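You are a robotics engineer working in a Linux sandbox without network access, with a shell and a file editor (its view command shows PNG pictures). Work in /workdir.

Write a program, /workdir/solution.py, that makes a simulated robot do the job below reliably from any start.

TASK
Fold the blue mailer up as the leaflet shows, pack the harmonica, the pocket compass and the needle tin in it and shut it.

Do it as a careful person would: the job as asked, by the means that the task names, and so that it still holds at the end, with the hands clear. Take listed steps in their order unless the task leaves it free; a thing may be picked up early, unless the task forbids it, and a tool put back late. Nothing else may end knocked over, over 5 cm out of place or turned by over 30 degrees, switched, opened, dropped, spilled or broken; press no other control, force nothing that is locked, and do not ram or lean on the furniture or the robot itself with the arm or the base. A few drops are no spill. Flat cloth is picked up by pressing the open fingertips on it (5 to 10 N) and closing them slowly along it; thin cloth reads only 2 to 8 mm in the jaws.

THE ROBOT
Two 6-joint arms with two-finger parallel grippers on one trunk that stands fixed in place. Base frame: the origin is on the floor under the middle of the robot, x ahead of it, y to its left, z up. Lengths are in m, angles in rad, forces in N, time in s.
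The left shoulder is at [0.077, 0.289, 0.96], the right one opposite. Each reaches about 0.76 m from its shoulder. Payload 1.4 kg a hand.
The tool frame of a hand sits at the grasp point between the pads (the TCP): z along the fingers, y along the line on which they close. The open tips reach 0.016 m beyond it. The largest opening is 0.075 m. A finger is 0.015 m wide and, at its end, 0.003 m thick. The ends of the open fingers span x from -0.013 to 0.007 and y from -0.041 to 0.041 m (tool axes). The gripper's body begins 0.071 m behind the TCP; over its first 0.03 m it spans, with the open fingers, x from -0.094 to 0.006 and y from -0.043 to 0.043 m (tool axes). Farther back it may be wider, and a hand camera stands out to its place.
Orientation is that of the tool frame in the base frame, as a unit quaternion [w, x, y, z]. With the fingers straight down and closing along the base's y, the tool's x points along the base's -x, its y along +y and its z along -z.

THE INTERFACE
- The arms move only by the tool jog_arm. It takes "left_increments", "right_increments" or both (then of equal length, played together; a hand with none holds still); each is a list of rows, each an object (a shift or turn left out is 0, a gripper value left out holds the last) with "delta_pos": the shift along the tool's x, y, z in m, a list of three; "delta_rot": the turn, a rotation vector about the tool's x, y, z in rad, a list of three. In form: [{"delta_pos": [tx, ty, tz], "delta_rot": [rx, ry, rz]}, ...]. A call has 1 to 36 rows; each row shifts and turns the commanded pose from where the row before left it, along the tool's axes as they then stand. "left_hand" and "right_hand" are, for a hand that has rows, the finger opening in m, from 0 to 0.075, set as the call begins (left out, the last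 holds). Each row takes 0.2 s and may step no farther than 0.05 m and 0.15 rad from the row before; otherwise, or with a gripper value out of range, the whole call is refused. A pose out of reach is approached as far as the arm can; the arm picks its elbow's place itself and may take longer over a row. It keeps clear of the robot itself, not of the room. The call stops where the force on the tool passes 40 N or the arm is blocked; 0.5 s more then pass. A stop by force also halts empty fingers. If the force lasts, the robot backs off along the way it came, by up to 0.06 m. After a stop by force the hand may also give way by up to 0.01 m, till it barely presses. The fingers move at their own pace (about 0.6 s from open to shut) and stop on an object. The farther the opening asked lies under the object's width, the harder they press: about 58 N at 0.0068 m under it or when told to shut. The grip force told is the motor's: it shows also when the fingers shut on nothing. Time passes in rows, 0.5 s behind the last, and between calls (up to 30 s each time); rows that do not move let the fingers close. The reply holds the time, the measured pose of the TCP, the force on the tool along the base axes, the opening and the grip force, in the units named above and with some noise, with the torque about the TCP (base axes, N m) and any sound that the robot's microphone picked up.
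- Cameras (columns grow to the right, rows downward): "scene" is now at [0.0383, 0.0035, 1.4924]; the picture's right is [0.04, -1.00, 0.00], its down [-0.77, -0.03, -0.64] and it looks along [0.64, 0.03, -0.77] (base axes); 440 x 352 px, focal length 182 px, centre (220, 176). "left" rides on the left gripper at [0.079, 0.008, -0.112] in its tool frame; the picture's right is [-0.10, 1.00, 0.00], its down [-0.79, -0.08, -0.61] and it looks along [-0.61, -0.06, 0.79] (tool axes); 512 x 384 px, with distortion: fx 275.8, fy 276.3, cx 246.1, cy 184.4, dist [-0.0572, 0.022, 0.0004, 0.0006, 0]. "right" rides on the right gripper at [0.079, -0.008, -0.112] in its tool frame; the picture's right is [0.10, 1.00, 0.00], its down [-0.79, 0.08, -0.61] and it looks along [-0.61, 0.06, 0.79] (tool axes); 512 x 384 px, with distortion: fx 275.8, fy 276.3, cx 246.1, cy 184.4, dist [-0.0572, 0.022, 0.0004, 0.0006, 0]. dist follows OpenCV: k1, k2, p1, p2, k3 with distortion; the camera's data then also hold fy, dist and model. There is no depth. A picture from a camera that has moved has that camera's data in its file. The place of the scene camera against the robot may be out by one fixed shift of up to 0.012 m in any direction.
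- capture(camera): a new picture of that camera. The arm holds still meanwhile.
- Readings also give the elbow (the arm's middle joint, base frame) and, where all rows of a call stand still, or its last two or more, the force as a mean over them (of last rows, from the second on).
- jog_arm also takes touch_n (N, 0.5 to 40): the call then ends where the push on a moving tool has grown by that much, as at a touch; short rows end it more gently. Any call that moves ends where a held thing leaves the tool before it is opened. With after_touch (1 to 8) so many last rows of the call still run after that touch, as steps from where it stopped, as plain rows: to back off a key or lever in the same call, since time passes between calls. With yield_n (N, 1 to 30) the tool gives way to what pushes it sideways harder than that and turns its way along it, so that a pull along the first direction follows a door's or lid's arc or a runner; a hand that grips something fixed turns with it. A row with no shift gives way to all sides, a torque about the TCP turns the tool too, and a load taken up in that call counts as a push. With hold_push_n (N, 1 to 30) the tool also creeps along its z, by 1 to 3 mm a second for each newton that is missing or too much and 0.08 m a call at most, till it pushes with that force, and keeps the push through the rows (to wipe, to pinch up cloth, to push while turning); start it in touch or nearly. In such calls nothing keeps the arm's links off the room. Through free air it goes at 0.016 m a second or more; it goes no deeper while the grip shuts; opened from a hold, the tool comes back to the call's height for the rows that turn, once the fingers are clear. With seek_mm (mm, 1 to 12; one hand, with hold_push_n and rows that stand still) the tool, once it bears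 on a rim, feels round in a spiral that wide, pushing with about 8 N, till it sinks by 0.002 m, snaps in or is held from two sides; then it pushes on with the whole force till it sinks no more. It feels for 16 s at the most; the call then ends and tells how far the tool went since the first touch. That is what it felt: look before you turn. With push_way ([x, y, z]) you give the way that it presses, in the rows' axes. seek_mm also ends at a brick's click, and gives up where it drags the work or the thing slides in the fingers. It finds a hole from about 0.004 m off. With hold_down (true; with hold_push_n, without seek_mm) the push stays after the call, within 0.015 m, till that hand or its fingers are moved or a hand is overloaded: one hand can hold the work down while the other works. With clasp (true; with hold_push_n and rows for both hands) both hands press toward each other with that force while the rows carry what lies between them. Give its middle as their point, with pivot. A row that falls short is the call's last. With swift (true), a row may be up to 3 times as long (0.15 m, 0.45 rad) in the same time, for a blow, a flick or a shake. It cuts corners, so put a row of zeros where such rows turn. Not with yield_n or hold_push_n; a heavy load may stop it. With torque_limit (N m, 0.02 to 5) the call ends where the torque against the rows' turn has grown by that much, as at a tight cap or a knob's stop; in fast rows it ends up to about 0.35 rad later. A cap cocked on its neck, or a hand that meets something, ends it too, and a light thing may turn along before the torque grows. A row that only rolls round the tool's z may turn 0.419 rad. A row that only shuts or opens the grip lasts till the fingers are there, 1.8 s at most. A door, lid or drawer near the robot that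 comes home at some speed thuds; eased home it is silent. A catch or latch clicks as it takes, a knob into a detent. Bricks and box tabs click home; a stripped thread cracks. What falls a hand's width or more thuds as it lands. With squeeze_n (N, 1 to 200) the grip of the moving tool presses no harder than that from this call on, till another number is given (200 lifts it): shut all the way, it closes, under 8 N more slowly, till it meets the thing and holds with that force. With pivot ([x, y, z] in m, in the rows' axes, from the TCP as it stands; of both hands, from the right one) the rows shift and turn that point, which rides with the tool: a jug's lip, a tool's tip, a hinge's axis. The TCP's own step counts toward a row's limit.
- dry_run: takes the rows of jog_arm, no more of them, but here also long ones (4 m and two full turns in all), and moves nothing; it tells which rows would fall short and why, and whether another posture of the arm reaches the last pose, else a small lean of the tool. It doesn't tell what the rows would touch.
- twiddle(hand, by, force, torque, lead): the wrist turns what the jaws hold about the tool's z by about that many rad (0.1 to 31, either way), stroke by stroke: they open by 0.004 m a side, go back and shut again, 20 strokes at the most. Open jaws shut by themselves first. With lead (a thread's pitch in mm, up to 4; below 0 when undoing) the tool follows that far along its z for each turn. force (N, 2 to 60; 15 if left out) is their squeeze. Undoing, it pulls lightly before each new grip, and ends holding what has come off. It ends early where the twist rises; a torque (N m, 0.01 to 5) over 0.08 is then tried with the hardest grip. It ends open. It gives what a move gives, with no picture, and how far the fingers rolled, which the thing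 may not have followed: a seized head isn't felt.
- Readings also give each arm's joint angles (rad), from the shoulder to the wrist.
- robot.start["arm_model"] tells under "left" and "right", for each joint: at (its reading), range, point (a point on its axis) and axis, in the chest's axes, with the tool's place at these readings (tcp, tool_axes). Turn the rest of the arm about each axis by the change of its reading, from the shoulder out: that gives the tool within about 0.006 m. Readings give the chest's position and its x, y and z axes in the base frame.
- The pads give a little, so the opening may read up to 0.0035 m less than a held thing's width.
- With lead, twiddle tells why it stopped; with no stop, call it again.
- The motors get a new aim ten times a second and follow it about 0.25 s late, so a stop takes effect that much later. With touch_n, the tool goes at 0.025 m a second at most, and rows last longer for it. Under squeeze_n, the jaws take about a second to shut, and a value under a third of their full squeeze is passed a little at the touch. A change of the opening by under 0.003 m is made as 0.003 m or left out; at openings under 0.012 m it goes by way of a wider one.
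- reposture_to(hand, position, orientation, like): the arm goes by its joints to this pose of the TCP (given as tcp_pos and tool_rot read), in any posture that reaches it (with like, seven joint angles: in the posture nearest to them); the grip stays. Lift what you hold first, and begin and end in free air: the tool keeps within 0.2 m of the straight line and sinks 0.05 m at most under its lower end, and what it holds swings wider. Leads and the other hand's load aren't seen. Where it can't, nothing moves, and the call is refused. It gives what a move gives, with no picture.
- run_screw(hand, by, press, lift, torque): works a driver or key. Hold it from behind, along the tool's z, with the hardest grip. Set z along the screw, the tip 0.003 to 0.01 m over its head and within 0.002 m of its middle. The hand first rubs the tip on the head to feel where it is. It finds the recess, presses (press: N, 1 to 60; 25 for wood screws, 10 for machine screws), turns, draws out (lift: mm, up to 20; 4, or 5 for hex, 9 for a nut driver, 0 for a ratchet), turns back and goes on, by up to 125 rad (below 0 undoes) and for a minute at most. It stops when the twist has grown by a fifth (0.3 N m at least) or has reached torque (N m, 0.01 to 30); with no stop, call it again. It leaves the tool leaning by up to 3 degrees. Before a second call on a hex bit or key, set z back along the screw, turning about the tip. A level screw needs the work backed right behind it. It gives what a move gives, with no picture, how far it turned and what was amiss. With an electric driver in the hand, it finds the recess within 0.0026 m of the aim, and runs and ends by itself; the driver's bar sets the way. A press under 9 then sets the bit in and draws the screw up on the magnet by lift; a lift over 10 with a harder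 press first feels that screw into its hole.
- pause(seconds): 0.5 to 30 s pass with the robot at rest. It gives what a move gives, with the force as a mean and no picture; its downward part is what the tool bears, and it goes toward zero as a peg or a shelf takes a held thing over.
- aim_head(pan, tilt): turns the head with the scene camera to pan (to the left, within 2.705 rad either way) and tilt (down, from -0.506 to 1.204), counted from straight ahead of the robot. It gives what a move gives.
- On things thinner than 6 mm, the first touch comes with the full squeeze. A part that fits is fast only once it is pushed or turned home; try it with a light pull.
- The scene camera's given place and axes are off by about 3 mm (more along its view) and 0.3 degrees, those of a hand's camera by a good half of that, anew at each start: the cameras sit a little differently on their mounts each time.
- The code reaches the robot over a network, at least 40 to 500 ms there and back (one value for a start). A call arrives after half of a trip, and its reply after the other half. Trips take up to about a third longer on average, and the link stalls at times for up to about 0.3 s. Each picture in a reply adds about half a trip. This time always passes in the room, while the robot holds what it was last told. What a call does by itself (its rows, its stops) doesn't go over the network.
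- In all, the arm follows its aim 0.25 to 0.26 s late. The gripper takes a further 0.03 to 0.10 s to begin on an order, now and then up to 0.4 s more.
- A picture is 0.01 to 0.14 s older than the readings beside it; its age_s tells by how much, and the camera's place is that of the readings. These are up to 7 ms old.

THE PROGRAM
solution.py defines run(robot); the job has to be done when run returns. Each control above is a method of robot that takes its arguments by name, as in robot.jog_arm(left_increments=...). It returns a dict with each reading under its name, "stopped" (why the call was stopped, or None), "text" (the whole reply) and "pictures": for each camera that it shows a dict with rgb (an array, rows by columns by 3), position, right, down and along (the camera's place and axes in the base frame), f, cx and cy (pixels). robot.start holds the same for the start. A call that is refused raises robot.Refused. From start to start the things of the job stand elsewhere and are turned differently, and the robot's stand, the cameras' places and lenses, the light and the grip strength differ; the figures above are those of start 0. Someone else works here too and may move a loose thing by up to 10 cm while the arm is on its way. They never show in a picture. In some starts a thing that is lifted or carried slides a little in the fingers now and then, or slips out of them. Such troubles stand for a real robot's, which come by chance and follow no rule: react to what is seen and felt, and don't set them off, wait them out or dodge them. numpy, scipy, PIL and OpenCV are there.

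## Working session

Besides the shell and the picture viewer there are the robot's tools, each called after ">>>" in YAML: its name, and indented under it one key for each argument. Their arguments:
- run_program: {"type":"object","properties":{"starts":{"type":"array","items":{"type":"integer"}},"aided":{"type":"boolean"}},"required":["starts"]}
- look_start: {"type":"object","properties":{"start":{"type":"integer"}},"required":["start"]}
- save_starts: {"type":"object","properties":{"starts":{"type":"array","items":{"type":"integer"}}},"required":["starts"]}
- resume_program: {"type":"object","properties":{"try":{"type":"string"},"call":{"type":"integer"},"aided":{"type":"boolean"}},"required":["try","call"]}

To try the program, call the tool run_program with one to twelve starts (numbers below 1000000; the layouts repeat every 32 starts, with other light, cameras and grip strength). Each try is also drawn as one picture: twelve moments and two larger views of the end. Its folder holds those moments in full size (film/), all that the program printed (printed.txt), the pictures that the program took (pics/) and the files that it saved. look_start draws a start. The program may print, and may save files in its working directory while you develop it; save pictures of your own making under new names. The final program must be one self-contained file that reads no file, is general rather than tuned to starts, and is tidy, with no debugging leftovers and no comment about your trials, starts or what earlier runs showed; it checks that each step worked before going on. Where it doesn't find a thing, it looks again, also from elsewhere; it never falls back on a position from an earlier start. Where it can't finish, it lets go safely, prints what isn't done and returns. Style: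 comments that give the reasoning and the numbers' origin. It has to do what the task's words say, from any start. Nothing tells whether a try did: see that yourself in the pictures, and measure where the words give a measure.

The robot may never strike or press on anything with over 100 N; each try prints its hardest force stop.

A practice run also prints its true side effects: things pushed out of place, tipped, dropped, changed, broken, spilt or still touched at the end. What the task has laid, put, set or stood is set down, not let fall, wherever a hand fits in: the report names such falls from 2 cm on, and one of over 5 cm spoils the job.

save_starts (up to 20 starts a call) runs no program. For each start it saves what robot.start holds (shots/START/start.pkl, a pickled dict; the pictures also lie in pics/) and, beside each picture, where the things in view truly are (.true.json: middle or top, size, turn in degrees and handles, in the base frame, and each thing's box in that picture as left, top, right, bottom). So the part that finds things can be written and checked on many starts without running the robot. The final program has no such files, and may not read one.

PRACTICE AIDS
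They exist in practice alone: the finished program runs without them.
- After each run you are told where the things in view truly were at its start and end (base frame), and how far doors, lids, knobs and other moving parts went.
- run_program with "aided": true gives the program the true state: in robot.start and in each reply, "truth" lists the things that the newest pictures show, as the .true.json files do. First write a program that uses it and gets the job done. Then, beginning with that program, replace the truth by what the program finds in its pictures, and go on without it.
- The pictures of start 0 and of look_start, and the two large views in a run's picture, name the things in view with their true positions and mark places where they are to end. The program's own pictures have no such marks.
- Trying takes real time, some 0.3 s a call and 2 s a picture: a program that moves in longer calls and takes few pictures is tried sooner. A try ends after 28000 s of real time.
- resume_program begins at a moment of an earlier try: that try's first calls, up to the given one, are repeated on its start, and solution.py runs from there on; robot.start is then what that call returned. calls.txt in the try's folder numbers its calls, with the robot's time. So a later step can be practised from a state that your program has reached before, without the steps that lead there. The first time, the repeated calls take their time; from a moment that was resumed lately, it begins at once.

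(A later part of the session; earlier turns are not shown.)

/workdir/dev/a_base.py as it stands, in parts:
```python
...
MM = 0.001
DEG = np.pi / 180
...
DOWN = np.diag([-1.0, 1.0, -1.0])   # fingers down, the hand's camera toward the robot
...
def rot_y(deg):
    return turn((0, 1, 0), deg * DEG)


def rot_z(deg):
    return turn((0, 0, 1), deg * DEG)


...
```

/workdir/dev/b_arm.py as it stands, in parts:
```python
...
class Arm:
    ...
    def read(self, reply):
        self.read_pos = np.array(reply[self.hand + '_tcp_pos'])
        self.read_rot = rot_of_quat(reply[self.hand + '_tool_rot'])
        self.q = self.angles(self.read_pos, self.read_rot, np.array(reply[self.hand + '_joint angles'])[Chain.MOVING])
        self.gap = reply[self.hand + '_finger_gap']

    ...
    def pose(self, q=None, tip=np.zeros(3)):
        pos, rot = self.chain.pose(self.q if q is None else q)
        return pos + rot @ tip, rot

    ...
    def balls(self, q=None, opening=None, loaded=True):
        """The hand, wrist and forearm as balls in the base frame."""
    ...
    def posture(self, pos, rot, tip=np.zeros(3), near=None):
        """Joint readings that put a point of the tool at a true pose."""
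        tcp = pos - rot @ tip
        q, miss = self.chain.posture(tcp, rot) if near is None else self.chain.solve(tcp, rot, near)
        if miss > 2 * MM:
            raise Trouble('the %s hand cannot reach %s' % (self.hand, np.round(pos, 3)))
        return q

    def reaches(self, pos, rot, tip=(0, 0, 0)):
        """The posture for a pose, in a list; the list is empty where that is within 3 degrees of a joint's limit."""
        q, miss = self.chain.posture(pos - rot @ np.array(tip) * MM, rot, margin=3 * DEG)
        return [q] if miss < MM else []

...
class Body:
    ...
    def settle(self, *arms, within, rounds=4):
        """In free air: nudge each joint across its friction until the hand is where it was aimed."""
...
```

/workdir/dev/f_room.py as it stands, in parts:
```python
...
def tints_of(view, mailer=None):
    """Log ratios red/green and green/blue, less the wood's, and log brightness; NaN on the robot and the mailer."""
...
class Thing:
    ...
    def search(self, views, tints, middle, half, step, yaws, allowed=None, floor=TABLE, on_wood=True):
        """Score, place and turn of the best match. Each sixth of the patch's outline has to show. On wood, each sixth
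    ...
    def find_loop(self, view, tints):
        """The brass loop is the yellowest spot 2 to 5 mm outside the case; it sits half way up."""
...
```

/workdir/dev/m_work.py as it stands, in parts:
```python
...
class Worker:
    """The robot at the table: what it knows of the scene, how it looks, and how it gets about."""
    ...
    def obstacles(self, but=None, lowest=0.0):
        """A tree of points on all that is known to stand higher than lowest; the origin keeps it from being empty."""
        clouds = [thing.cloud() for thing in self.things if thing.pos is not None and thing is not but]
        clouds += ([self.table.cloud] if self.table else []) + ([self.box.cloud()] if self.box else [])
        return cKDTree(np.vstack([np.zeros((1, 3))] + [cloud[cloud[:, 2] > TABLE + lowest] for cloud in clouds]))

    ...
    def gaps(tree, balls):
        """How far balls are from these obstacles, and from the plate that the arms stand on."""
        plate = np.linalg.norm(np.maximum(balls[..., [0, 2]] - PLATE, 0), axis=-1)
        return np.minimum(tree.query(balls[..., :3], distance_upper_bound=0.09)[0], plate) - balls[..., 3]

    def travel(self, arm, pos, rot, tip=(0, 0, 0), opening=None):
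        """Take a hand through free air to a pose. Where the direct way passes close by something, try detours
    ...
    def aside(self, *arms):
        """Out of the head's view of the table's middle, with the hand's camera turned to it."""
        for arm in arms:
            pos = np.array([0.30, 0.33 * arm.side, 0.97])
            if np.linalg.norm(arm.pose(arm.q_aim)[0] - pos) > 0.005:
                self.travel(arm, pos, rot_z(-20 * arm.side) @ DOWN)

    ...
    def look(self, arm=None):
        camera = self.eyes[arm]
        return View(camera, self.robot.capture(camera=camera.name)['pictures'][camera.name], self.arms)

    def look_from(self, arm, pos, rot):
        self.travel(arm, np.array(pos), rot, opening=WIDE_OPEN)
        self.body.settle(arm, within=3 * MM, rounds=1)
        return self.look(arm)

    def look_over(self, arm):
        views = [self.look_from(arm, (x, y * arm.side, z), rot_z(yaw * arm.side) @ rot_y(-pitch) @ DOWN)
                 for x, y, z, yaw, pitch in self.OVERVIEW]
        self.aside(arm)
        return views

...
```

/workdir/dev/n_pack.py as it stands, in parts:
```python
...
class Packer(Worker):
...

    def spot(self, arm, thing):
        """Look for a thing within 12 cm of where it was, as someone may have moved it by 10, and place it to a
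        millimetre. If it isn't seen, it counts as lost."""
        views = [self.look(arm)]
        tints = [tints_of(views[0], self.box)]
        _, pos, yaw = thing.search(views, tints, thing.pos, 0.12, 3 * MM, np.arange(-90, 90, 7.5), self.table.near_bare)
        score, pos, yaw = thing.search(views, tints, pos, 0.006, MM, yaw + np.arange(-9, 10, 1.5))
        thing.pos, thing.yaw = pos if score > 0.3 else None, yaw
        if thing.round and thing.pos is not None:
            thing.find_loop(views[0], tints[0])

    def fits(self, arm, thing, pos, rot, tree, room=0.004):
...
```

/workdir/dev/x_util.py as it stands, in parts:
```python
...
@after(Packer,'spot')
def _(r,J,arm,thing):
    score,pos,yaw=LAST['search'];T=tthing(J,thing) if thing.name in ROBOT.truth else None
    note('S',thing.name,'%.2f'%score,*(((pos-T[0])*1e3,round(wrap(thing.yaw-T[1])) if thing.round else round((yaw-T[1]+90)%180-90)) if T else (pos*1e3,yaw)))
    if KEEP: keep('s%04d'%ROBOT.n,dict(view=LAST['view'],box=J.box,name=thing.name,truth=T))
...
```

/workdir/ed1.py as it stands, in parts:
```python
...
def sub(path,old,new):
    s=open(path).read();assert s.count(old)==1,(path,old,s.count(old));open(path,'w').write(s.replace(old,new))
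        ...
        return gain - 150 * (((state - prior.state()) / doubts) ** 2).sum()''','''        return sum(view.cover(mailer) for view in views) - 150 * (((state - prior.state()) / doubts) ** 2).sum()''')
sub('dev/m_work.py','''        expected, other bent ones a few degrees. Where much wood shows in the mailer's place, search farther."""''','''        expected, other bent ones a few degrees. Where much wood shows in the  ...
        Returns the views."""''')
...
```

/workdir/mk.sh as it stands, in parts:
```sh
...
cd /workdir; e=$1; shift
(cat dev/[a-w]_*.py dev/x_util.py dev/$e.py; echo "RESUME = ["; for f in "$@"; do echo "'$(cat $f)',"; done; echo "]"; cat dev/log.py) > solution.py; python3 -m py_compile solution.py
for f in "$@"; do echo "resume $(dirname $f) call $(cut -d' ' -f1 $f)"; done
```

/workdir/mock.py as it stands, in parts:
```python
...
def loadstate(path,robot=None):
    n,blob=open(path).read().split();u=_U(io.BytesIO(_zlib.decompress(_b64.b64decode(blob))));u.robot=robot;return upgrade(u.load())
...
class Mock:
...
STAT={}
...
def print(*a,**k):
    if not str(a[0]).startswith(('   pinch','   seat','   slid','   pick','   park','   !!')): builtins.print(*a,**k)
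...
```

```bash
cd /workdir && grep -n "    def \|^class " dev/p_fold.py dev/q_job.py; awk '/def side_view|def roll_side|def raise_side|def roll_in|def seat|def fold_side/{p=1} /def fold_wing|def wing/{p=0} p' dev/p_fold.py | head -150
```

```text
dev/p_fold.py:5:class Holder(Placer):
dev/p_fold.py:8:    def __init__(self, robot):
dev/p_fold.py:12:    def approach(self, arm, aim, tip, opening, loose=()):
dev/p_fold.py:24:    def hold(self, arm, spot, panel='floor', lean=35, pitch=10, force=21, brace=5, via=(0, 0, 0.07)):
dev/p_fold.py:28:        def place():
dev/p_fold.py:38:    def unhold(self, arm, via=(0, 0, 0.08)):
dev/p_fold.py:42:    def back_up(self, arm):
dev/p_fold.py:46:        def behind(out, back):
dev/p_fold.py:55:    def hover(self, arm, grip, opening, folds):
dev/p_fold.py:57:        def aim():
dev/p_fold.py:64:    def pinch(self, arm, name, grip, opening, folds):
dev/p_fold.py:75:    def close_on(self, arm, name):
dev/p_fold.py:87:    def front_grip(self, arm):
dev/p_fold.py:94:    def pinch_tuck(self, arm, fold=16):
dev/p_fold.py:100:    def pinch_side(self, arm):
dev/p_fold.py:104:    def pinch_ear(self, arm):
dev/p_fold.py:108:        def grip(box):
dev/p_fold.py:115:    def carry(self, arm, states, weight=0.0):
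dev/p_fold.py:123:    def move_to(self, arm, place, rounds=3):
dev/p_fold.py:130:    def press_down(self, arm):
dev/p_fold.py:134:    def tip_box(self, arm, angle):
dev/p_fold.py:150:class Folder(Holder):
dev/p_fold.py:154:    def lift(self, arm, name, spot, moment, end_on):
dev/p_fold.py:171:        def station(fold, share):
dev/p_fold.py:184:    def bend(self, finger, station, first, angle, seconds, back_to):
dev/p_fold.py:191:    def tilt_up(self, arm, name, spot, angle, pitch=8, holder=None):
dev/p_fold.py:197:        def under(out):
dev/p_fold.py:212:        def station(fold):
dev/p_fold.py:223:    def scoop(self, arm, name, spot):
dev/p_fold.py:228:        def raised():
dev/p_fold.py:231:        def under(out):
dev/p_fold.py:248:    def raise_lid(self, arm):
dev/p_fold.py:253:        def stations(pull, *keys):
dev/p_fold.py:265:    def push_wall(self, arm, name, v, angle, last_lean, pitch):
dev/p_fold.py:271:        def station(fold):
dev/p_fold.py:277:        def ahead(out, up=0.0):
dev/p_fold.py:297:    def push_flap(self, arm, name, behind=0.0):
dev/p_fold.py:305:        def station(fold):
dev/p_fold.py:311:        def beside(fold, out, up, back=0.0):
dev/p_fold.py:323:    def true_front(self, arm):
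dev/p_fold.py:327:        def before(out, up=0):
dev/p_fold.py:337:    def roll_in(self, arm):
dev/p_fold.py:343:        def station(v, w, lean, force, slope):
dev/p_fold.py:347:        def hover():
dev/p_fold.py:376:    def seat(self, arm, pitch, squeeze, twist):
dev/p_fold.py:392:    def bend_tuck(self, arm):
dev/p_fold.py:403:    def close_lid(self, arm):
dev/p_fold.py:410:        def hand(pitch):
dev/p_fold.py:413:        def on_tuck(bent, force, pitch=0, closing=0):
dev/p_fold.py:419:        def wedge(fold):
dev/p_fold.py:422:        def on_lid(fold, pitch, force):
dev/p_fold.py:427:        def set_jaws(gap, which, station):
dev/p_fold.py:458:    def press_lid(self, arm):
dev/q_job.py:5:class Job(Folder):
dev/q_job.py:8:    def __init__(self, robot):
dev/q_job.py:12:    def fold_of(self, name):
dev/q_job.py:16:    def check(self, name, least):
dev/q_job.py:20:    def start_flap(self, holder, spot, panel, name, edge, moment):
dev/q_job.py:33:    def start_front(self):
dev/q_job.py:43:    def fold_back(self):
dev/q_job.py:55:    def fold_front(self):
dev/q_job.py:63:    def fold_ears(self, arm):
dev/q_job.py:82:    def check_front_ear(self, arm):
dev/q_job.py:92:    def fold_side(self, arm):
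dev/q_job.py:118:    def put_in(self, thing, *place):
dev/q_job.py:132:    def fold_wing(self, arm):
dev/q_job.py:140:    def fold_tuck(self):
dev/q_job.py:151:    def shut(self):
dev/q_job.py:167:    def steps(self):
dev/q_job.py:188:    def withdraw(self):
dev/q_job.py:204:    def insist(self, creases, step, *args):
    def roll_in(self, arm):
        """One finger sweeps the side over its ears and down inside, until the jaws have it double between them.
        Returns whether its tab has then clicked into the floor."""
        body, side, gap, pitch = self.body, arm.side, 50, 48
        tip, (outer, _, inner) = (4, -side * gap / 2, 15), side_of(arm.hand)

        def station(v, w, lean, force, slope):
            normal, along = (self.box.way((0, side * np.sin(a * DEG), -np.cos(a * DEG))) for a in (slope, slope - 90))
            return self.box.point((26, side * v, w)), self.hand(arm, lean, pitch), force * normal, [normal, along]

        def hover():
            pos, rot = station(*keys[0])[:2]
            return pos + self.box.way((0, 0.04 * side, 0.01)), rot

        # The keys (v, w, lean, force, slope of the card) first raise the straight side about its foot, pushing 108 mm
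        # up it. Then they follow the inner wall as it swings in about the wall's top.
        keys = [(88.3 + 108 * np.cos(a * DEG), 108 * np.sin(a * DEG), 52, 1.5 * min(1, (a - 30) / 40), a - 180)
                for a in range(30, 91, 5)]
        path = np.array([(88, 108, 52, 3, -90), (70, 102, 50, 3, -68), (55, 91, 45, 3, -45), (47, 78, 34, 3, -22),
                         (44.7, 66, 25, 3, 0), (42, 50, 15, 3, 20), (42, 33, 6, 3, 35)])
        if self.box.folds[inner] > 35:   # rolled before and sprung open: the other finger raises the outer wall
            path[:2] = (108, 80, 52, 0, -90), (80, 85, 50, 2, -68)
            keys = [path[0]]
        keys += list(np.linspace(path[:-1], path[1:], 5, axis=1)[:, 1:].reshape(-1, 5))
        self.approach(arm, hover, tip, gap * MM, loose=[outer])
        if self.box.folds[outer] < 20:
            raise Trouble('the %s side has not come up' % arm.hand)
        box, stations, body.heard = self.box, [station(*key) for key in keys], ''
        body.follow(Way(arm, tip).to(*stations[0][:2], speed=0.01))
        body.settle(arm, within=2 * MM, rounds=2)
        self.steer(Finger(arm, tip, (9, 2.5)), stations + stations[-1:] * 4)
        tip, rot = (4, 0, 15), self.hand(arm, 0, pitch)
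        body.follow(Way(arm, tip).to(box.point((28, side * 72, 28)), rot, push=-2 * UP, rows=3), openings={arm: 0.036})
        body.follow(Way(arm, tip).to(box.point((32, side * 82, 22)), push=-1 * UP, rows=3), openings={arm: 0.022})
        self.box = box.folded(dict.fromkeys(side_of(arm.hand), 90))
        clicked = any(self.seat(arm, pitch, *grip) for grip in ((8, 0.3), (5, 0.5), (12, 0.3), (8, 0)))
        self.let_go(arm, back=0.09)
        return clicked

    def seat(self, arm, pitch, squeeze, twist):
        """The tab only finds its slot while the inner wall lies against the ears. A hard squeeze takes it there, a
        light one (N) and a twist (N m) keep it there, and the palm between the fingers presses it home from the top."""
        body, box, side, tip, palm = self.body, self.box, arm.side, (4, 0, 15), (6, 0, -71)
        torque = box.way((side * twist, 0, 0))
        body.follow(Way(arm, tip).to(box.point((32, side * 85, 23)), self.hand(arm, 0, pitch), push=NO_PUSH, rows=3))
        body.rest(arm, rows=3, opening=0, squeeze_n=FULL_SQUEEZE)
        body.rest(arm, rows=3, opening=0, squeeze_n=squeeze)
        body.follow(Way(arm, palm).to(box.point((-28, side * 84, 66)), self.hand(arm, -2, pitch),
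                                      push=np.r_[-10 * UP, torque], speed=0.004))
        body.rest(arm)
        body.follow(Way(arm, palm).to(push=np.r_[-19 * UP, torque], rows=3))
        body.rest(arm, rows=3)
        body.rest(arm, rows=2, opening=0.016, squeeze_n=FULL_SQUEEZE)
        return 'click' in body.heard

    def bend_tuck(self, arm):
        """Bend the pinched tuck flap forward as far as the wrist can follow; 4 N keep the mailer from tipping. Where
        it comes to rest, the cameras see it edge-on, so the check is that it has stayed in the jaws all the way."""
        chain, bent = (LID, TUCK), (-10, TUCK_BEND)
        start = [self.box.folds[name] for name in chain]
        self.carry(arm, self.box.sweep(chain, start, (-7, TUCK_REST), bent, step=3), weight=4)
        if arm.gap < 0.001 or np.linalg.norm(arm.lag()[3:]) > 15 * DEG:
            raise Trouble('the tuck flap has not gone with the hand')
        self.robot.pause(seconds=5)
        self.carry(arm, self.box.sweep(chain, bent, (-3, TUCK_REST), step=3), weight=2)

    def close_lid(self, arm):
        """Straddle the corner between lid and tuck flap: the front finger pushes the flap down, the jaws carry the
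        corner as a wedge into the mailer, and the rear finger presses the lid home. The flap passes the front wall
        from 107 degrees on, and at 115 it meets the wings. Bent beyond 130 it would no longer press on that wall,
        which is what holds the lid."""
        body, v, tuck, corner = self.body, 8 * arm.side, 120, PANELS[TUCK].hinge[0]

        def hand(pitch):
            return rot_z(self.box.yaw) @ rot_y(-pitch) @ rot_x(-20 * arm.side) @ rot_z(-90 * arm.side) @ DOWN

        def on_tuck(bent, force, pitch=0, closing=0):
            normal, out = bent.way(UP, TUCK), np.interp(bent.folds[TUCK], (50, 110, tuck), (37, 44, 40))
            pitch += np.interp(bent.folds[TUCK], (60, 100), (9, 1))   # high up, the wrist can't stand the hand upright
            return (bent.point((corner + out, v, 0), TUCK), hand(pitch), force * normal + closing * bent.way(UP, LID),
                    [normal, bent.way((1, 0, 0), TUCK)])

        def wedge(fold):
            return on_tuck(self.box.folded({LID: fold, TUCK: tuck}), 4.5, fold / 2, min(1.5, fold / 10))

        def on_lid(fold, pitch, force):
            bent = self.box.folded({LID: fold})
            normal = bent.way(UP, LID)
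            return bent.point((corner - 42, v, 0), LID), hand(pitch), force * normal, [normal, bent.way((1, 0, 0), LID)]

        def set_jaws(gap, which, station):
            """Change the opening (mm) while the front (-1) or the rear (1) finger stays on its station."""
            finger.tip = (2, which * arm.side * gap / 2, 16)
            body.follow(finger.way([station] * 2), openings={arm: gap * MM})
            finger.make_up(station[3])

        finger = Finger(arm, (2, -arm.side * 26, 16), (3, 2.5))
        self.approach(arm, lambda: (on_tuck(self.box, 0)[0] + 0.04 * UP, hand(15)), finger.tip, 0.052)
        lid, first = self.box.folds[LID], self.box.folds[TUCK]
        body.follow(Way(arm, finger.tip).to(on_tuck(self.box, 0)[0] + 0.01 * UP, hand(9), speed=0.008))
        body.settle(arm, within=1.5 * MM, rounds=3)
        self.steer(finger, [on_tuck(bent, min(2.5, (bent.folds[TUCK] - first) / 8))
                            for bent in self.box.sweep((LID, TUCK), (lid, first), (lid + 2, 90), (0, 110), step=4)])
        finger = Finger(arm, finger.tip, (1.5, 7), (-7, -4))
        set_jaws(40, -1, wedge(2))
        self.steer(finger, [wedge(fold) for fold in [*range(4, 46, 3), *range(46, 69, 2), 68, 68]])
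        # With the lid at 68 degrees, the flap's edge is behind the front wall, unless something has kept the hand up.
        for _ in range(5):
            if arm.lag()[2] > -0.003:
                break
            self.steer(finger, [wedge(68)] * 2)
        else:
            raise Trouble('the tuck flap does not pass the front wall')
        finger = Finger(arm, finger.tip, (5, 2.5))
        for gap, pitch in ((48, 24), (54, 14), (66, 8)):
            set_jaws(gap, 1, on_lid(69, pitch, 2.5))
        self.steer(finger, [on_lid(fold, 8, 4) for fold in [*range(72, 94, 3), 94, 94]])
        self.robot.pause(seconds=5)
        body.follow(Way(arm, finger.tip).by(0.06 * UP, push=NO_PUSH, speed=0.004))
        self.box = self.box.folded({LID: 90, TUCK: 90})

    def press_lid(self, arm):
        """Press the lid right down near its front edge, and keep it there for its crease to set."""
        self.box = self.box.folded({LID: 90, TUCK: 90})
        self.hold(arm, (190, 15 * arm.side), LID, lean=10, pitch=15, force=14, brace=0)
        self.robot.pause(seconds=10)
        self.unhold(arm)
```

```bash
cd /workdir && sed -n 1,135p dev/q_job.py; sed -n 186,233p dev/q_job.py; sed -n 323,336p dev/p_fold.py
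```

```text
# ========================================================================================================== the job

class Job(Folder):
    """The steps of the leaflet. Each one ends with a check, and can be run again from what a failed try has left."""

    def __init__(self, robot):
        super().__init__(robot)
        self.again = False   # whether the present step has failed before

    def fold_of(self, name):
        self.measure([name], doubt=45)
        return self.box.folds[name]

    def check(self, name, least):
        if self.fold_of(name) < least:
            raise Trouble('the %s stands at %.0f degrees only' % (name, self.box.folds[name]))

    def start_flap(self, holder, spot, panel, name, edge, moment):
        """Get a flat flap off the table, pressing harder on its edge with each try. At 9 degrees, the gap under its
        edge takes a fingertip."""
        if self.box.folds[name] > 9:
            return
        self.hold(holder, spot, panel)
        for end_on in (12, 13, 14, 15):
            self.lift(self.body.other(holder), name, edge, moment, end_on)
            if self.fold_of(name) > 9:
                self.unhold(holder)
                return
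        raise Trouble('the %s does not come off the table' % name)

    def start_front(self):
        """Raise the front wall so far that the shut fingers get under it later, while the floor is easy to hold."""
        left, right = self.arms
        self.start_flap(left, (-5, 25), 'floor', FRONT, (-114.3, 25), 0.24)
        if self.box.folds[FRONT] <= 21:
            self.hold(left, (15, 25), force=18, brace=2)
            self.tilt_up(right, FRONT, (-105, 25), 50)
            self.check(FRONT, 21)
            self.unhold(left)

    def fold_back(self):
        """The back wall has no free edge: it comes up by the tuck flap and the lid, and is then pushed from behind."""
        left, right = self.arms
        if self.box.folds[BACK] < 20:
            self.start_flap(right, (165, 0), LID, TUCK, (271.2, 0), 0.2)
        self.hold(right, (-20, 0), force=19, brace=0, lean=42)
        if self.box.folds[BACK] < 20:
            self.raise_lid(left)
        self.push_wall(left, BACK, 0, 148, 35, 10)
        self.unhold(right)
        self.check(BACK, 72)

    def fold_front(self):
        """The holder stands upright in the far corner of the floor, clear of the wall as it comes over."""
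        left, right = self.arms
        self.hold(left, (22, 36), force=20, brace=2, lean=-4, pitch=24, via=(-0.022, 0.01, 0.085))
        self.push_wall(right, FRONT, -22, 144, 56, 0)
        self.unhold(left, via=(-0.022, 0.01, 0.1))
        self.check(FRONT, 76)

    def fold_ears(self, arm):
        """The other hand turns the mailer's lid away from the robot, so that each hand has a side, and holds it out
        at x = 0.45: with the fingers before the front wall, their camera is 0.25 m nearer, close to the arms' plate.
        The front ear has to give way first, and is pushed again as the fingers may drag it out on their way back."""
        holder, (front, back), (x, y, yaw) = self.body.other(arm), ears_of(arm.hand), self.lengthwise
        self.pinch(holder, FRONT, *self.front_grip(holder))
        self.move_to(holder, (x, y, yaw), rounds=0)
        self.move_to(holder, (max(x, 0.45), y, yaw))
        self.press_down(holder)
        behind = 0.02 if self.again else 0.012   # 12 mm get round an ear that is bent back by 20 degrees more
        self.push_flap(arm, front, behind)
        self.push_flap(arm, back, behind)
        self.check(back, 55)
        self.push_flap(arm, front)
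        self.box = self.box.folded({FRONT: 90})   # the jaws keep it so
        self.move_to(holder, (x, y, yaw))
        self.let_go(holder)
        self.check_front_ear(arm)

    def check_front_ear(self, arm):
        """Once in, a front ear has only card behind it and can't be measured. But where it has stayed out, the hand
        over the front wall sees 300 px or more of it against the wood."""
        name, views = arm.hand + ' front ear', self.hover(arm, *self.front_grip(arm))
        cover = {fold: sum(view.cover(self.box.folded({name: fold})) for view in views)
                 for fold in (84, *range(-75, 0, 5))}
        if max(cover.values()) > cover[84] + 100:
            self.box = self.box.folded({name: max(cover, key=cover.get)})
            raise Trouble('the %s has stayed out' % name)

    def fold_side(self, arm):
        """Roll a side over its ears. The other hand holds its own back ear, or its own side once that is rolled.
        A side that stands by itself at the start of a further try has latched unheard."""
        holder, outer = self.body.other(arm), arm.hand + ' outer wall'
        second, standing = holder.hand + ' outer wall' in self.fast, self.box.folds[outer] > 84
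        if self.again and self.box.folds[outer] < 25:   # ears that stick out by 20 degrees keep the side down
            for side in [arm] if second else [arm, holder]:
                self.fold_ears(side)
        if second:
            self.pinch_side(holder)
            self.move_to(holder, self.lengthwise)
        else:
            self.pinch_ear(holder)
        self.press_down(holder)
        if self.box.folds[outer] < 25:
            self.tilt_up(arm, outer, (0, 203 * arm.side), 88, pitch=15, holder=holder)
        if not second:
            self.true_front(arm)
        clicked = self.roll_in(arm)
        self.let_go(holder)
        self.check(outer, 78)
        if not clicked and not standing:
            raise Trouble('the %s side has not clicked home' % arm.hand)
        self.box = self.box.folded(dict.fromkeys([FRONT, BACK, *ears_of(arm.hand)], 90))
        self.fast.update(side_of(arm.hand), ears_of(arm.hand), [FRONT, BACK] if second else [])

    def put_in(self, thing, *place):
        """Pack a thing; first bring the mailer back if it has strayed from where both hands reach into it."""
        self.aside(*self.arms)
        self.measure()
        away = self.box.state()[:3] - self.lengthwise
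        if np.linalg.norm(away[:2]) > 0.03 or abs(away[2]) > 10:
            holder = self.left if away[1] > 0 else self.right
            self.pinch_side(holder)
            self.move_to(holder, self.lengthwise)
            self.let_go(holder, back=0.09)
            self.aside(holder)
            self.measure()
        self.pack(thing, *place)

    def fold_wing(self, arm):
        holder, name = self.body.other(arm), arm.hand + ' lid wing'
        if self.box.folds[name] < 65:
            self.pinch_tuck(holder)
                ('shutting the lid', [LID], self.shut)]

    def withdraw(self):
        """Stop pushing, put down what is carried, let go of the card and take both hands away. A hand that is down
        among the walls opens only a little."""
        for arm in self.arms:
            arm.relax()
        self.body.rest(*self.arms, rows=3)
        if self.grip and self.holds(self.grip[1], self.grip[0]):
            self.put_away(self.box.cloud()[:, :2])
        self.grip = None
        for arm in self.arms:
            arm.load, height = NO_LOAD, arm.pose()[0][2] - TABLE
            if height < 0.2:
                with contextlib.suppress(Trouble):
                    self.let_go(arm, WIDE_OPEN if height > 0.11 else min(WIDE_OPEN, arm.gap + 0.016))
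        self.aside(*self.arms)

    def insist(self, creases, step, *args):
        """Run a step; where it fails in any way, withdraw, look at the mailer afresh and run it again, four times in
        all. Returns None, or what went wrong the last time."""
        failure = None
        for _ in range(4):
            self.again = failure is not None
            try:
                if self.again and self.table:
                    self.measure(creases, doubt=45, shift=0.05)
                step(*args)
                return None
            except Exception as error:   # whatever it was, the hands must not stay on the work
                failure = error
            for _ in range(2):
                    self.withdraw()
                    break
        return failure


def run(robot):
    job = Job(robot)
    steps = job.steps()
    for index, (task, *step) in enumerate(steps):
        failure = job.insist(*step)
        if failure is not None:
            print('Gave up on %s: %s.' % (task, failure))
            print('Not done: %s.' % ', '.join(later[0] for later in steps[index:]))
            return
    print('The mailer is folded, packed and shut.')
    def true_front(self, arm):
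        """Nudge the front wall upright: a rising side levers it outward by its ear, which then props the side up."""
        tip = (-1, 0, 14)

        def before(out, up=0):
            return self.box.point((-53 - out, 45 * arm.side, 50 + up)), self.hand(arm, 25, 20)

        self.approach(arm, lambda: before(30, 30), tip, 0, loose=[arm.hand + ' outer wall'])
        self.body.follow(Way(arm, tip).to(*before(22), speed=0.012))
        self.body.settle(arm, within=2 * MM, rounds=2)
        self.body.follow(Way(arm, tip).to(*before(-3), push=self.box.way((3, 0, 0)), speed=0.004).stay(10)
                         .to(*before(25), push=NO_PUSH, speed=0.008))
        self.box = self.box.folded({FRONT: 87})
```

```bash
cd /workdir && for r in runs/08[3-8]_start*; do python3 - "$r" <<'EOF'
import sys,re
r=sys.argv[1]
try: t=open(r+'/notes.txt').read().split('\n')
except: sys.exit()
cur=None;o={}
for l in t:
    m=re.search(r'===== (\w+)',l)
    if m: cur=m.group(1)
    if cur in('right_side','left_side'):
        if ' seat (' in l: o.setdefault(cur,[]).append('T' if 'True' in l else 'f')
        if 'M roll_in' in l:
            m=re.search(r'err (\S+) (\S+) (\S+)',l)
            if m: last=(m.group(1),m.group(2))
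            o['e'+cur]=last if m else None
        if 'M check' in l: o.setdefault(cur,[]).append('%s|'%(o.get('e'+cur),))
print(r[5:],'R',''.join(o.get('right_side',[])).replace("'",''),' L',''.join(o.get('left_side',[])).replace("'",''))
EOF
done
```

```text
083_start36 R   L 
083_start39 R   L 
083_start40 R (-5, 0)|  L 
083_start42 R   L 
083_start43 R   L 
083_start46 R   L 
083_start49 R   L 
083_start50 R (-4, 3)|(-3, 1)|  L 
083_start51 R   L 
083_start53 R   L 
083_start55 R   L 
083_start58 R (-5, 2)|  L 
084_start59 R (-3, 2)|  L (-2, 4)|
084_start61 R (-3, 1)|  L (-2, 1)|
084_start62 R (-3, 3)|  L (-4, 2)|
084_start63 R (-3, 0)|  L (-1, 3)|
084_start68 R (-3, 1)|  L (-2, 1)|
084_start71 R (-2, 3)|  L (-5, 2)|
084_start73 R (-4, 2)|  L (-3, 3)|
084_start74 R (-4, 0)|  L (-4, 3)|
084_start78 R (-4, 2)|  L (-5, 2)|
084_start81 R (-5, 2)|  L (-1, 3)|
084_start85 R (-4, 1)|  L (-2, 2)|
084_start90 R   L 
085_start122 R T(-3, 1)|  L T(-2, 2)|
085_start95 R T(-2, 0)|  L T(-3, 2)|
086_start64 R T(-4, 2)|  L T(-3, 2)|
086_start65 R   L 
086_start66 R T(-5, 2)|  L T(-4, 1)|
086_start67 R T(-3, 1)|  L fT(-5, 2)|
086_start69 R T(-6, -2)|  L T(-3, 1)|
086_start70 R T(-5, 3)|  L T(-2, 3)|
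086_start72 R T(-4, 1)|  L T(-3, -3)|
086_start75 R   L 
086_start76 R T(-3, 3)|  L T(-3, 3)|
086_start77 R T(-4, -0)|  L T(-4, 1)|
086_start79 R T(-5, 2)|  L T(-4, 2)|
086_start80 R T(-3, 2)|  L T(-3, 1)|
088_start65 R ffff(-4, -1)|ffff(-5, -1)|ffff(-4, -0)|T(-4, 1)|  L T(-2, 2)|
088_start72 R T(-3, 2)|  L T(-8, 0)|
088_start75 R   L 
088_start80 R ffff(-4, 2)|T(-1, -1)|  L T(-2, 1)|
088_start82 R T(-5, 1)|  L T(-4, 4)|
088_start83 R T(-4, 1)|  L T(-1, -2)|
088_start84 R T(-3, -0)|  L T(-1, -2)|
088_start86 R T(-8, 0)|  L T(-6, 1)|
088_start87 R T(-6, 1)|  L T(-4, 3)|
088_start88 R T(-5, -0)|  L T(-3, 2)|
088_start89 R T(-4, 3)|  L T(-4, 3)|
088_start92 R T(-4, 0)|  L T(-4, 0)|
```

```bash
cd /workdir && f(){ awk -v a=$2 -v b=$3 '$1>=a && $1<=b' runs/$1/log.txt | sed -e 's/<fold_side.*//; s/<<genexpr>.*//; s/<roll_in:[0-9]*$//' | cut -c1-100; }; echo 65 fail3; f 088_start65 1044 1062; echo 65 ok; f 088_start65 1161 1179; echo 80 fail; f 088_start80 846 863; echo 80 ok;  f 088_start80 961 978
```

```text
65 fail3
1044 1359.5 r L[ 0  1 12] 2.1 R[ 1 -3 -1] 49.7 steer:1216
1045 1360.7 r L[ 0  0 12] 2.1 R[ 1 -3  0] 49.7 steer:1216
1046 1361.7 r L[-1  0 11] 2.1 R[-1 -3  2] 49.7 steer:1216
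1047 1362.8 r L[-1  0 13] 2.1 R[-2 -4  3] 49.7 steer:1216
1048 1363.9 r L[-1  0 13] 2.1 R[ 0 -3  2] 49.7 steer:1216
1049 1365.0 r L[-1  0 12] 2.1 R[-1 -2  2] 49.7 steer:1216
1050 1366.0 r L[ 0  0 12] 2.1 R[ 0 -2  1] 49.7 steer:1216
1051 1367.1 r L[-1  0 12] 2.1 R[ 0 -2  2] 49.7 steer:1216
1052 1368.2 r L[-1  0 10] 2.1 R[-1 -2  2] 49.7 steer:1216
1053 1369.4 r L[-1  0 11] 2.1 R[-1 -1  1] 35.0 roll_in:2056
1054 1370.8 r L[-1  0 11] 2.1 R[-2 -2  1] 19.6 roll_in:2057
1055 1372.8 r L[ 0  0 12] 2.1 R[1 1 0] 23.1 seat:2068
1056 1374.3 r L[ 0  2 12] 2.1 R[ 0 -2  1] 8.4 rest:425<seat:2069
1057 1375.6 r L[-1  2 12] 2.1 R[-1  0  1] 9.1 rest:425<seat:2070
1058 1377.6 r L[ 2  0 12] 2.1 R[-9 -7 19] 10.1 seat:2071
1059 1378.4 r L[ 1  0 11] 2.1 R[-9 -7 19] 10.1 rest:425<seat:2073
1060 1379.7 r L[ 0  0 11] 2.1 R[-8 -6 27] 10.1 seat:2074
1061 1381.0 r L[ 1  1 12] 2.1 R[-7 -5 27] 10.1 rest:425<seat:2075
1062 1382.4 r L[ 1  1 12] 2.1 R[-6 -4 27] 17.5 rest:425<seat:2076
65 ok
1161 1505.9 r L[0 0 8] 2.1 R[ 0 -3  0] 50.0 steer:1216
1162 1507.2 r L[0 0 8] 2.1 R[ 0 -3  0] 50.0 steer:1216
1163 1508.2 r L[1 0 8] 2.1 R[ 0 -3  1] 50.0 steer:1216
1164 1509.3 r L[2 0 8] 2.1 R[-1 -2  2] 50.0 steer:1216
1165 1510.4 r L[ 0 -1  8] 2.1 R[ 0 -2  3] 50.0 steer:1216
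1166 1511.5 r L[0 0 8] 2.1 R[ 0 -2  2] 50.0 steer:1216
1167 1512.5 r L[1 0 8] 2.1 R[-1 -1  2] 50.0 steer:1216
1168 1513.6 r L[0 1 8] 2.1 R[-2 -4  2] 50.0 steer:1216
1169 1514.7 r L[ 1 -1  7] 2.1 R[-2 -3  1] 50.0 steer:1216
1170 1515.9 r L[0 0 8] 2.1 R[-2 -1  2] 35.3 roll_in:2056
1171 1517.2 r L[0 0 8] 2.1 R[-4 -1  3] 21.3 roll_in:2057
1172 1518.7 r L[-1  0  9] 2.1 R[-1 -1  0] 21.7 seat:2068
1173 1520.4 r L[0 1 9] 2.1 R[2 0 0] 8.0 rest:425<seat:2069
1174 1521.7 r L[0 0 7] 2.1 R[0 0 0] 8.8 rest:425<seat:2070
1175 1523.6 r L[2 1 6] 2.1 R[-10  -7  20] 10.1 seat:2071
1176 1524.5 r L[1 1 7] 2.1 R[-9 -6 20] 10.1 rest:425<seat:2073
1177 1525.8 r L[3 1 5] 2.1 R[-11  -7  28] 10.1 seat:2074
1178 1527.0 r L[2 1 6] 2.1 R[-10  -7  28] 10.1 rest:425<seat:2075
1179 1528.3 r L[0 1 8] 2.1 R[-7 -4 26] 16.4 rest:425<seat:2076
80 fail
846 1033.0 r L[-2  0 14] 2.2 R[ 1 -1  1] 50.3 steer:1216
847 1034.0 r L[-2 -1 15] 2.2 R[ 0 -2  3] 50.4 steer:1216
848 1035.0 r L[ 0  1 16] 2.2 R[-1 -2  4] 50.4 steer:1216
849 1036.0 r L[-1  1 17] 2.2 R[-1 -1  3] 50.4 steer:1216
850 1036.9 r L[-1  0 16] 2.2 R[ 0 -2  3] 50.3 steer:1216
851 1037.9 r L[-1  0 17] 2.2 R[0 0 1] 50.3 steer:1216
852 1038.9 r L[ 0  1 16] 2.2 R[-2  0  1] 50.3 steer:1216
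853 1039.7 r L[-1  0 15] 2.2 R[-1 -1  1] 50.4 steer:1216
854 1040.8 r L[-1  0 15] 2.2 R[-1 -3  0] 35.9 roll_in:2056
855 1042.0 r L[-2  0 16] 2.2 R[ 0 -1  2] 20.3 roll_in:2057
856 1043.2 r L[-1  1 15] 2.2 R[ 0  2 -1] 20.3 seat:2068
857 1044.8 r L[-2  0 15] 2.2 R[-1  0  0] 8.5 rest:425<seat:2069
858 1046.0 r L[-2  1 16] 2.2 R[0 1 1] 9.1 rest:425<seat:2070
859 1047.8 r L[ 0  0 15] 2.2 R[-8 -5 19] 10.9 seat:2071
860 1048.6 r L[-1  0 16] 2.2 R[-7 -6 18] 10.9 rest:425<seat:2073
861 1050.3 r L[ 1  0 15] 2.2 R[-10  -6  27] 12.1 seat:2074
862 1051.5 r L[-1  0 14] 2.2 R[-9 -6 27] 12.2 rest:425<seat:2075
863 1052.5 r L[-1  0 15] 2.2 R[-6 -2 26] 16.6 rest:425<seat:2076
80 ok
961 1163.3 r L[2 1 6] 2.2 R[ 0 -3  0] 49.9 steer:1216
962 1164.2 r L[2 0 8] 2.2 R[-2 -4  1] 49.9 steer:1216
963 1165.2 r L[1 0 7] 2.2 R[ 0 -4  2] 49.9 steer:1216
964 1166.2 r L[0 0 8] 2.2 R[ 0 -3  2] 49.9 steer:1216
965 1167.2 r L[1 0 7] 2.2 R[ 0 -3  2] 49.9 steer:1216
966 1168.2 r L[1 0 7] 2.2 R[ 0 -1  2] 49.8 steer:1216
967 1169.1 r L[2 0 7] 2.2 R[-1 -2  2] 49.8 steer:1216
968 1169.9 r L[2 0 7] 2.2 R[ 1 -2  1] 49.9 steer:1216
969 1171.1 r L[1 0 7] 2.2 R[-1 -2  1] 34.2 roll_in:2056
970 1172.3 r L[1 1 7] 2.2 R[-3  0  1] 21.6 roll_in:2057
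971 1173.5 r L[0 1 7] 2.2 R[1 1 0] 21.6 seat:2068
972 1174.8 r L[0 0 7] 2.2 R[1 0 1] 8.4 rest:425<seat:2069
973 1176.0 r L[0 1 7] 2.2 R[1 0 0] 9.0 rest:425<seat:2070
974 1177.9 r L[2 0 5] 2.2 R[-8 -6 17] 10.1 seat:2071
975 1178.7 r L[2 1 6] 2.2 R[-7 -6 17] 10.1 rest:425<seat:2073
976 1179.9 r L[2 1 6] 2.2 R[-5 -4 25] 10.3 seat:2074
977 1181.1 r L[1 0 6] 2.2 R[-6 -4 24] 10.3 rest:425<seat:2075
978 1182.2 r L[2 1 7] 2.2 R[-2 -1 22] 16.6 rest:425<seat:2076
```

```bash
cd /workdir && cat ov.py | head -30; ls runs/088_start65/film runs/088_start80/film; grep -n "^105[0-9] \|^106[0-2] " runs/088_start65/calls.txt | cut -c1-250 | head
```

```text
import sys
exec(open('mock.py').read().split("if __name__")[0])
rows=[]
for f in sys.argv[1:]:
    d=load(f);ims=[]
    for v in d['views']:
        v.marks=None
        im=overlay(v,d['truth'] or d['est'],k=1);ims.append(cv2.resize(im,(512,384)))
    while len(ims)<3: ims.append(ims[0]*0)
    rows.append(np.hstack(ims[:3]))
cv2.imwrite('v/a.png',np.vstack(rows))
runs/088_start65/film:
00_0s.png
01_368s.png
02_675s.png
03_1033s.png
04_1303s.png
05_1453s.png
06_1536s.png
07_1727s.png
08_1934s.png
09_2050s.png
10_2123s.png
11_2153s.png

runs/088_start80/film:
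00_0s.png
01_173s.png
02_364s.png
03_479s.png
04_715s.png
05_866s.png
06_1012s.png
07_1131s.png
08_1256s.png
09_1341s.png
10_1346s.png
11_1352s.png
1050:1050 1366.0 s jog_arm
1051:1051 1367.1 s jog_arm
1052:1052 1368.2 s jog_arm
1053:1053 1369.4 s jog_arm
1054:1054 1370.8 s jog_arm
1055:1055 1372.8 s jog_arm
1056:1056 1374.3 s jog_arm
1057:1057 1375.6 s jog_arm
1058:1058 1377.6 s jog_arm
1059:1059 1378.4 s jog_arm
```

```bash
cd /workdir && sed -n 100,149p dev/p_fold.py; python3 - <<'EOF'
import re,glob
for r in sorted(glob.glob('runs/08[5-8]_start*')):
    try: L=open(r+'/log.txt').read().split('\n');N=open(r+'/notes.txt').read().split('\n')
    except: continue
    seats={int(l.split()[0]):'True' in l for l in N if ' seat (' in l}
    rows={}
    for l in L:
        m=re.match(r'(\d+) \S+ (\w*) L\[(.*?)\] (\S+) R\[(.*?)\] (\S+) (.*)',l)
        if m: rows[int(m[1])]=(m[2],list(map(int,m[3].split())),float(m[4]),list(map(int,m[5].split())),float(m[6]),m[7])
    out=[];prev=-99
    for n,ok in seats.items():
        if n-prev<15: prev=n;continue
        prev=n
        h=rows[n][0]
        if h!='r': continue
        ks=[k for k in range(n-9,n) if k in rows and 'seat' in rows[k][5]]
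        out.append('%s hold %s->%s gap %.1f'%('T' if ok else 'f',rows[ks[1]][1],rows[n-1][1],rows[n-1][4]))
    if out: print(r[5:],' | '.join(out))
EOF
```

```text
    def pinch_side(self, arm):
        """Take a rolled side from above."""
        self.pinch(arm, 'floor', lambda box: (box.point((-5, 85 * arm.side, 32)), self.hand(arm, 0, 28)), 0.04, {})

    def pinch_ear(self, arm):
        """Take the folded back ear from above, and set the back wall upright by it."""
        name = arm.hand + ' back ear'

        def grip(box):
            rot = box.frame(name)[0] @ box.folded({BACK: 90}).frame(name)[0].T @ self.hand(arm, 0, 40)
            return box.point((82, 115 * arm.side, CARD / 2), name), rot

        self.pinch(arm, name, grip, 0.036, {name: 90})
        self.carry(arm, self.box.sweep([BACK], [self.box.folds[BACK]], [90], step=4))

    def carry(self, arm, states, weight=0.0):
        """Take the pinched panel through these states of the mailer, bearing down on it with a weight (N)."""
        (name, spot, rot), way = self.held, Way(arm, TIP)
        for box in states:
            way.to(box.point(spot, name), box.frame(name)[0] @ rot, push=-weight * UP)
        self.body.follow(way)
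        self.box = states[-1]

    def move_to(self, arm, place, rounds=3):
        """Slide the pinched mailer to (x, y, yaw), by 10 mm and 3 degrees a row."""
        start, end = self.box.state()[:3], np.array(place)
        count = int(max(abs(end - start)[2] / 3, np.linalg.norm((end - start)[:2]) / 0.01)) + 2
        self.carry(arm, [self.box.moved(*at) for at in np.linspace(start, end, count)])
        self.body.settle(arm, within=1.5 * MM, rounds=rounds)

    def press_down(self, arm):
        """The soft arm alone would let the pinched mailer wander; under 12 N, the table's friction keeps it."""
        self.body.follow(Way(arm, TIP).to(push=-12 * UP, rows=3))

    def tip_box(self, arm, angle):
        """Tip the pinched mailer about the edge of its floor on the holder's side, and lift it 1 mm for each degree."""
        name, spot, rot = self.held
        edge, spin = self.box.point((0, 88 * arm.side, 0)), turn(self.box.way((1, 0, 0)), -angle * arm.side * DEG)
        pos, rot = edge + spin @ (self.box.point(spot, name) - edge), spin @ self.box.frame(name)[0] @ rot
        self.body.follow(Way(arm, TIP).to(push=NO_PUSH, rows=2).to(pos + angle * MM * UP, rot, rows=4))
        self.body.settle(arm, within=1.5 * MM, rounds=2)


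# =================================================================================================== bending creases

# A crease that is bent and held keeps about 0.63 of what passes the first 9 degrees. So most have to go to about 145
# to stay near 90; the tuck flap is bent less, as it has to spring out against the front wall.
TUCK_BEND, TUCK_REST = 86, 48


085_start122 T hold [1, 2, 12]->[1, 2, 11] gap 16.6
085_start95 T hold [1, 1, 12]->[0, 2, 11] gap 10.9
086_start64 T hold [-1, 2, 13]->[1, 2, 14] gap 10.6
086_start66 T hold [-1, 0, 12]->[0, 0, 12] gap 10.9
086_start67 T hold [1, 0, 6]->[2, 0, 5] gap 10.7
086_start69 T hold [-1, 2, 11]->[0, 2, 10] gap 10.4
086_start70 T hold [0, 2, 14]->[0, 1, 13] gap 10.6
086_start72 T hold [1, 1, 8]->[2, 1, 5] gap 10.6
086_start76 T hold [-2, 2, 13]->[-2, 1, 12] gap 10.9
086_start77 T hold [-2, 2, 12]->[-1, 4, 10] gap 10.4
086_start79 T hold [-1, 1, 13]->[0, 1, 11] gap 10.7
086_start80 T hold [-1, 2, 9]->[0, 2, 10] gap 11.0
088_start65 f hold [1, -1, 11]->[2, 0, 10] gap 15.7 | f hold [0, 0, 12]->[2, 0, 8] gap 8.8 | f hold [0, 2, 12]->[1, 1, 12] gap 10.1 | T hold [0, 1, 9]->[2, 1, 6] gap 10.1
088_start72 T hold [-1, 0, 14]->[0, 0, 12] gap 10.6
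088_start80 f hold [-2, 0, 15]->[-1, 0, 14] gap 12.2 | T hold [0, 0, 7]->[1, 0, 6] gap 10.3
088_start82 T hold [-1, -1, 15]->[0, -1, 13] gap 11.1
088_start83 T hold [-1, 0, 12]->[0, 0, 12] gap 10.4
088_start84 T hold [1, 2, 7]->[0, 1, 5] gap 10.6
088_start86 T hold [-1, 1, 12]->[-2, 0, 12] gap 10.4
088_start87 T hold [0, 1, 12]->[1, 1, 11] gap 10.7
088_start88 T hold [-2, 0, 15]->[-1, 1, 15] gap 10.5
088_start89 T hold [0, 1, 9]->[1, 1, 9] gap 16.3
088_start92 T hold [0, 1, 8]->[0, 1, 9] gap 9.1
```

```bash
cd /workdir && cat > ed40.py <<'EOF'
exec(open('ed1.py').read().split('# cover')[0])
sub('dev/m_work.py','''        views = [self.look_from(arm, (x, y * arm.side, z), rot_z(yaw * arm.side) @ rot_y(-pitch) @ DOWN)
                 for x, y, z, yaw, pitch in self.OVERVIEW]
        self.aside(arm)
''','''        """The first of these views bends the wrist nearly to its limit, so each is taken as nearly as it can be."""
        views = []
        for x, y, z, yaw, pitch in self.OVERVIEW:
            pos, rot = np.array([x, y * arm.side, z]), rot_z(yaw * arm.side) @ rot_y(-pitch) @ DOWN
            views.append(self.look_from(arm, *arm.pose(arm.chain.posture(pos, rot, margin=1.5 * DEG)[0])))
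        self.aside(arm)
''')
sub('dev/n_pack.py','''    def spot(self, arm, thing):
        """Look for a thing within 12 cm of where it was, as someone may have moved it by 10, and place it to a
        millimetre. If it isn't seen, it counts as lost."""
        views = [self.look(arm)]
        tints = [tints_of(views[0], self.box)]
        _, pos, yaw = thing.search(views, tints, thing.pos, 0.12, 3 * MM, np.arange(-90, 90, 7.5), self.table.near_bare)
        score, pos, yaw = thing.search(views, tints, pos, 0.006, MM, yaw + np.arange(-9, 10, 1.5))
        thing.pos, thing.yaw = pos if score > 0.3 else None, yaw
        if thing.round and thing.pos is not None:
            thing.find_loop(views[0], tints[0])
''','''    def spot(self, arm, thing, may_follow=True):
        """Look for a thing within 12 cm of where it was, as someone may have moved it by 10, and place it to a
        millimetre. A poor match may be cut by the picture's edge: the hand then follows it for a second look.
        If it isn't seen, it counts as lost."""
        views, was = [self.look(arm)], thing.pos
        tints = [tints_of(views[0], self.box)]
        _, pos, yaw = thing.search(views, tints, was, 0.12, 3 * MM, np.arange(-90, 90, 7.5), self.table.near_bare)
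        score, pos, yaw = thing.search(views, tints, pos, 0.006, MM, yaw + np.arange(-9, 10, 1.5))
        thing.pos, thing.yaw = pos if score > 0.3 else None, yaw
        if thing.pos is None and may_follow:
            at, rot = arm.pose(arm.q_aim)
            at = at + np.r_[0.7 * (pos - was), 0.04]
            if any(self.gaps(self.obstacles(), arm.balls(q)).min() > 0.015 for q in arm.reaches(at, rot)):
                self.travel(arm, at, rot)
                self.body.settle(arm, within=2 * MM, rounds=2)
                thing.pos = pos
                self.spot(arm, thing, may_follow=False)
        elif thing.pos is not None and thing.round:
            thing.find_loop(views[0], tints[0])
''')
sub('dev/q_job.py','''and run it again, four times in
        all.''','''and run it again, six times in
        all.''')
sub('dev/q_job.py','''        for _ in range(4):
            self.again''','''        for _ in range(6):
            self.again''')
sub('dev/x_util.py','''def _(r,J,arm,thing):
    score,pos,yaw=LAST['search'];T=''','''def _(r,J,arm,thing,**k):
    score,pos,yaw=LAST['search'];T=''')
EOF
python3 ed40.py && ./mk.sh e1 && cat > t_lo.py <<'EOF'
exec(open('mock.py').read().split("if __name__")[0])
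import glob
class R(Mock): pass
Worker.look=lambda s,a=None:None
bad=0;n=0
for p in sys.argv[1:]:
    J=loadstate(p);ROBOT=J.robot=J.body.robot=Mock();ROBOT.job=J
    try:
        J.aside(*J.arms)
        for arm in J.arms: J.look_over(arm)
    except Trouble as e: bad+=1;builtins.print(p,e)
    n+=1
    for (kind,who),v in STAT.items():
        if kind.split()[0] in('hands','room','plate') and v<10: builtins.print(p,kind,who,round(v))
    STAT.clear()
builtins.print(n,'states',bad,'bad')
EOF
(ls runs/08[3-8]*/state_take_stock.txt runs/088*/state_left_side.txt) | xargs -P2 -n30 python3 t_lo.py
```

```text
30 states 0 bad
1 states 0 bad
30 states 0 bad
```

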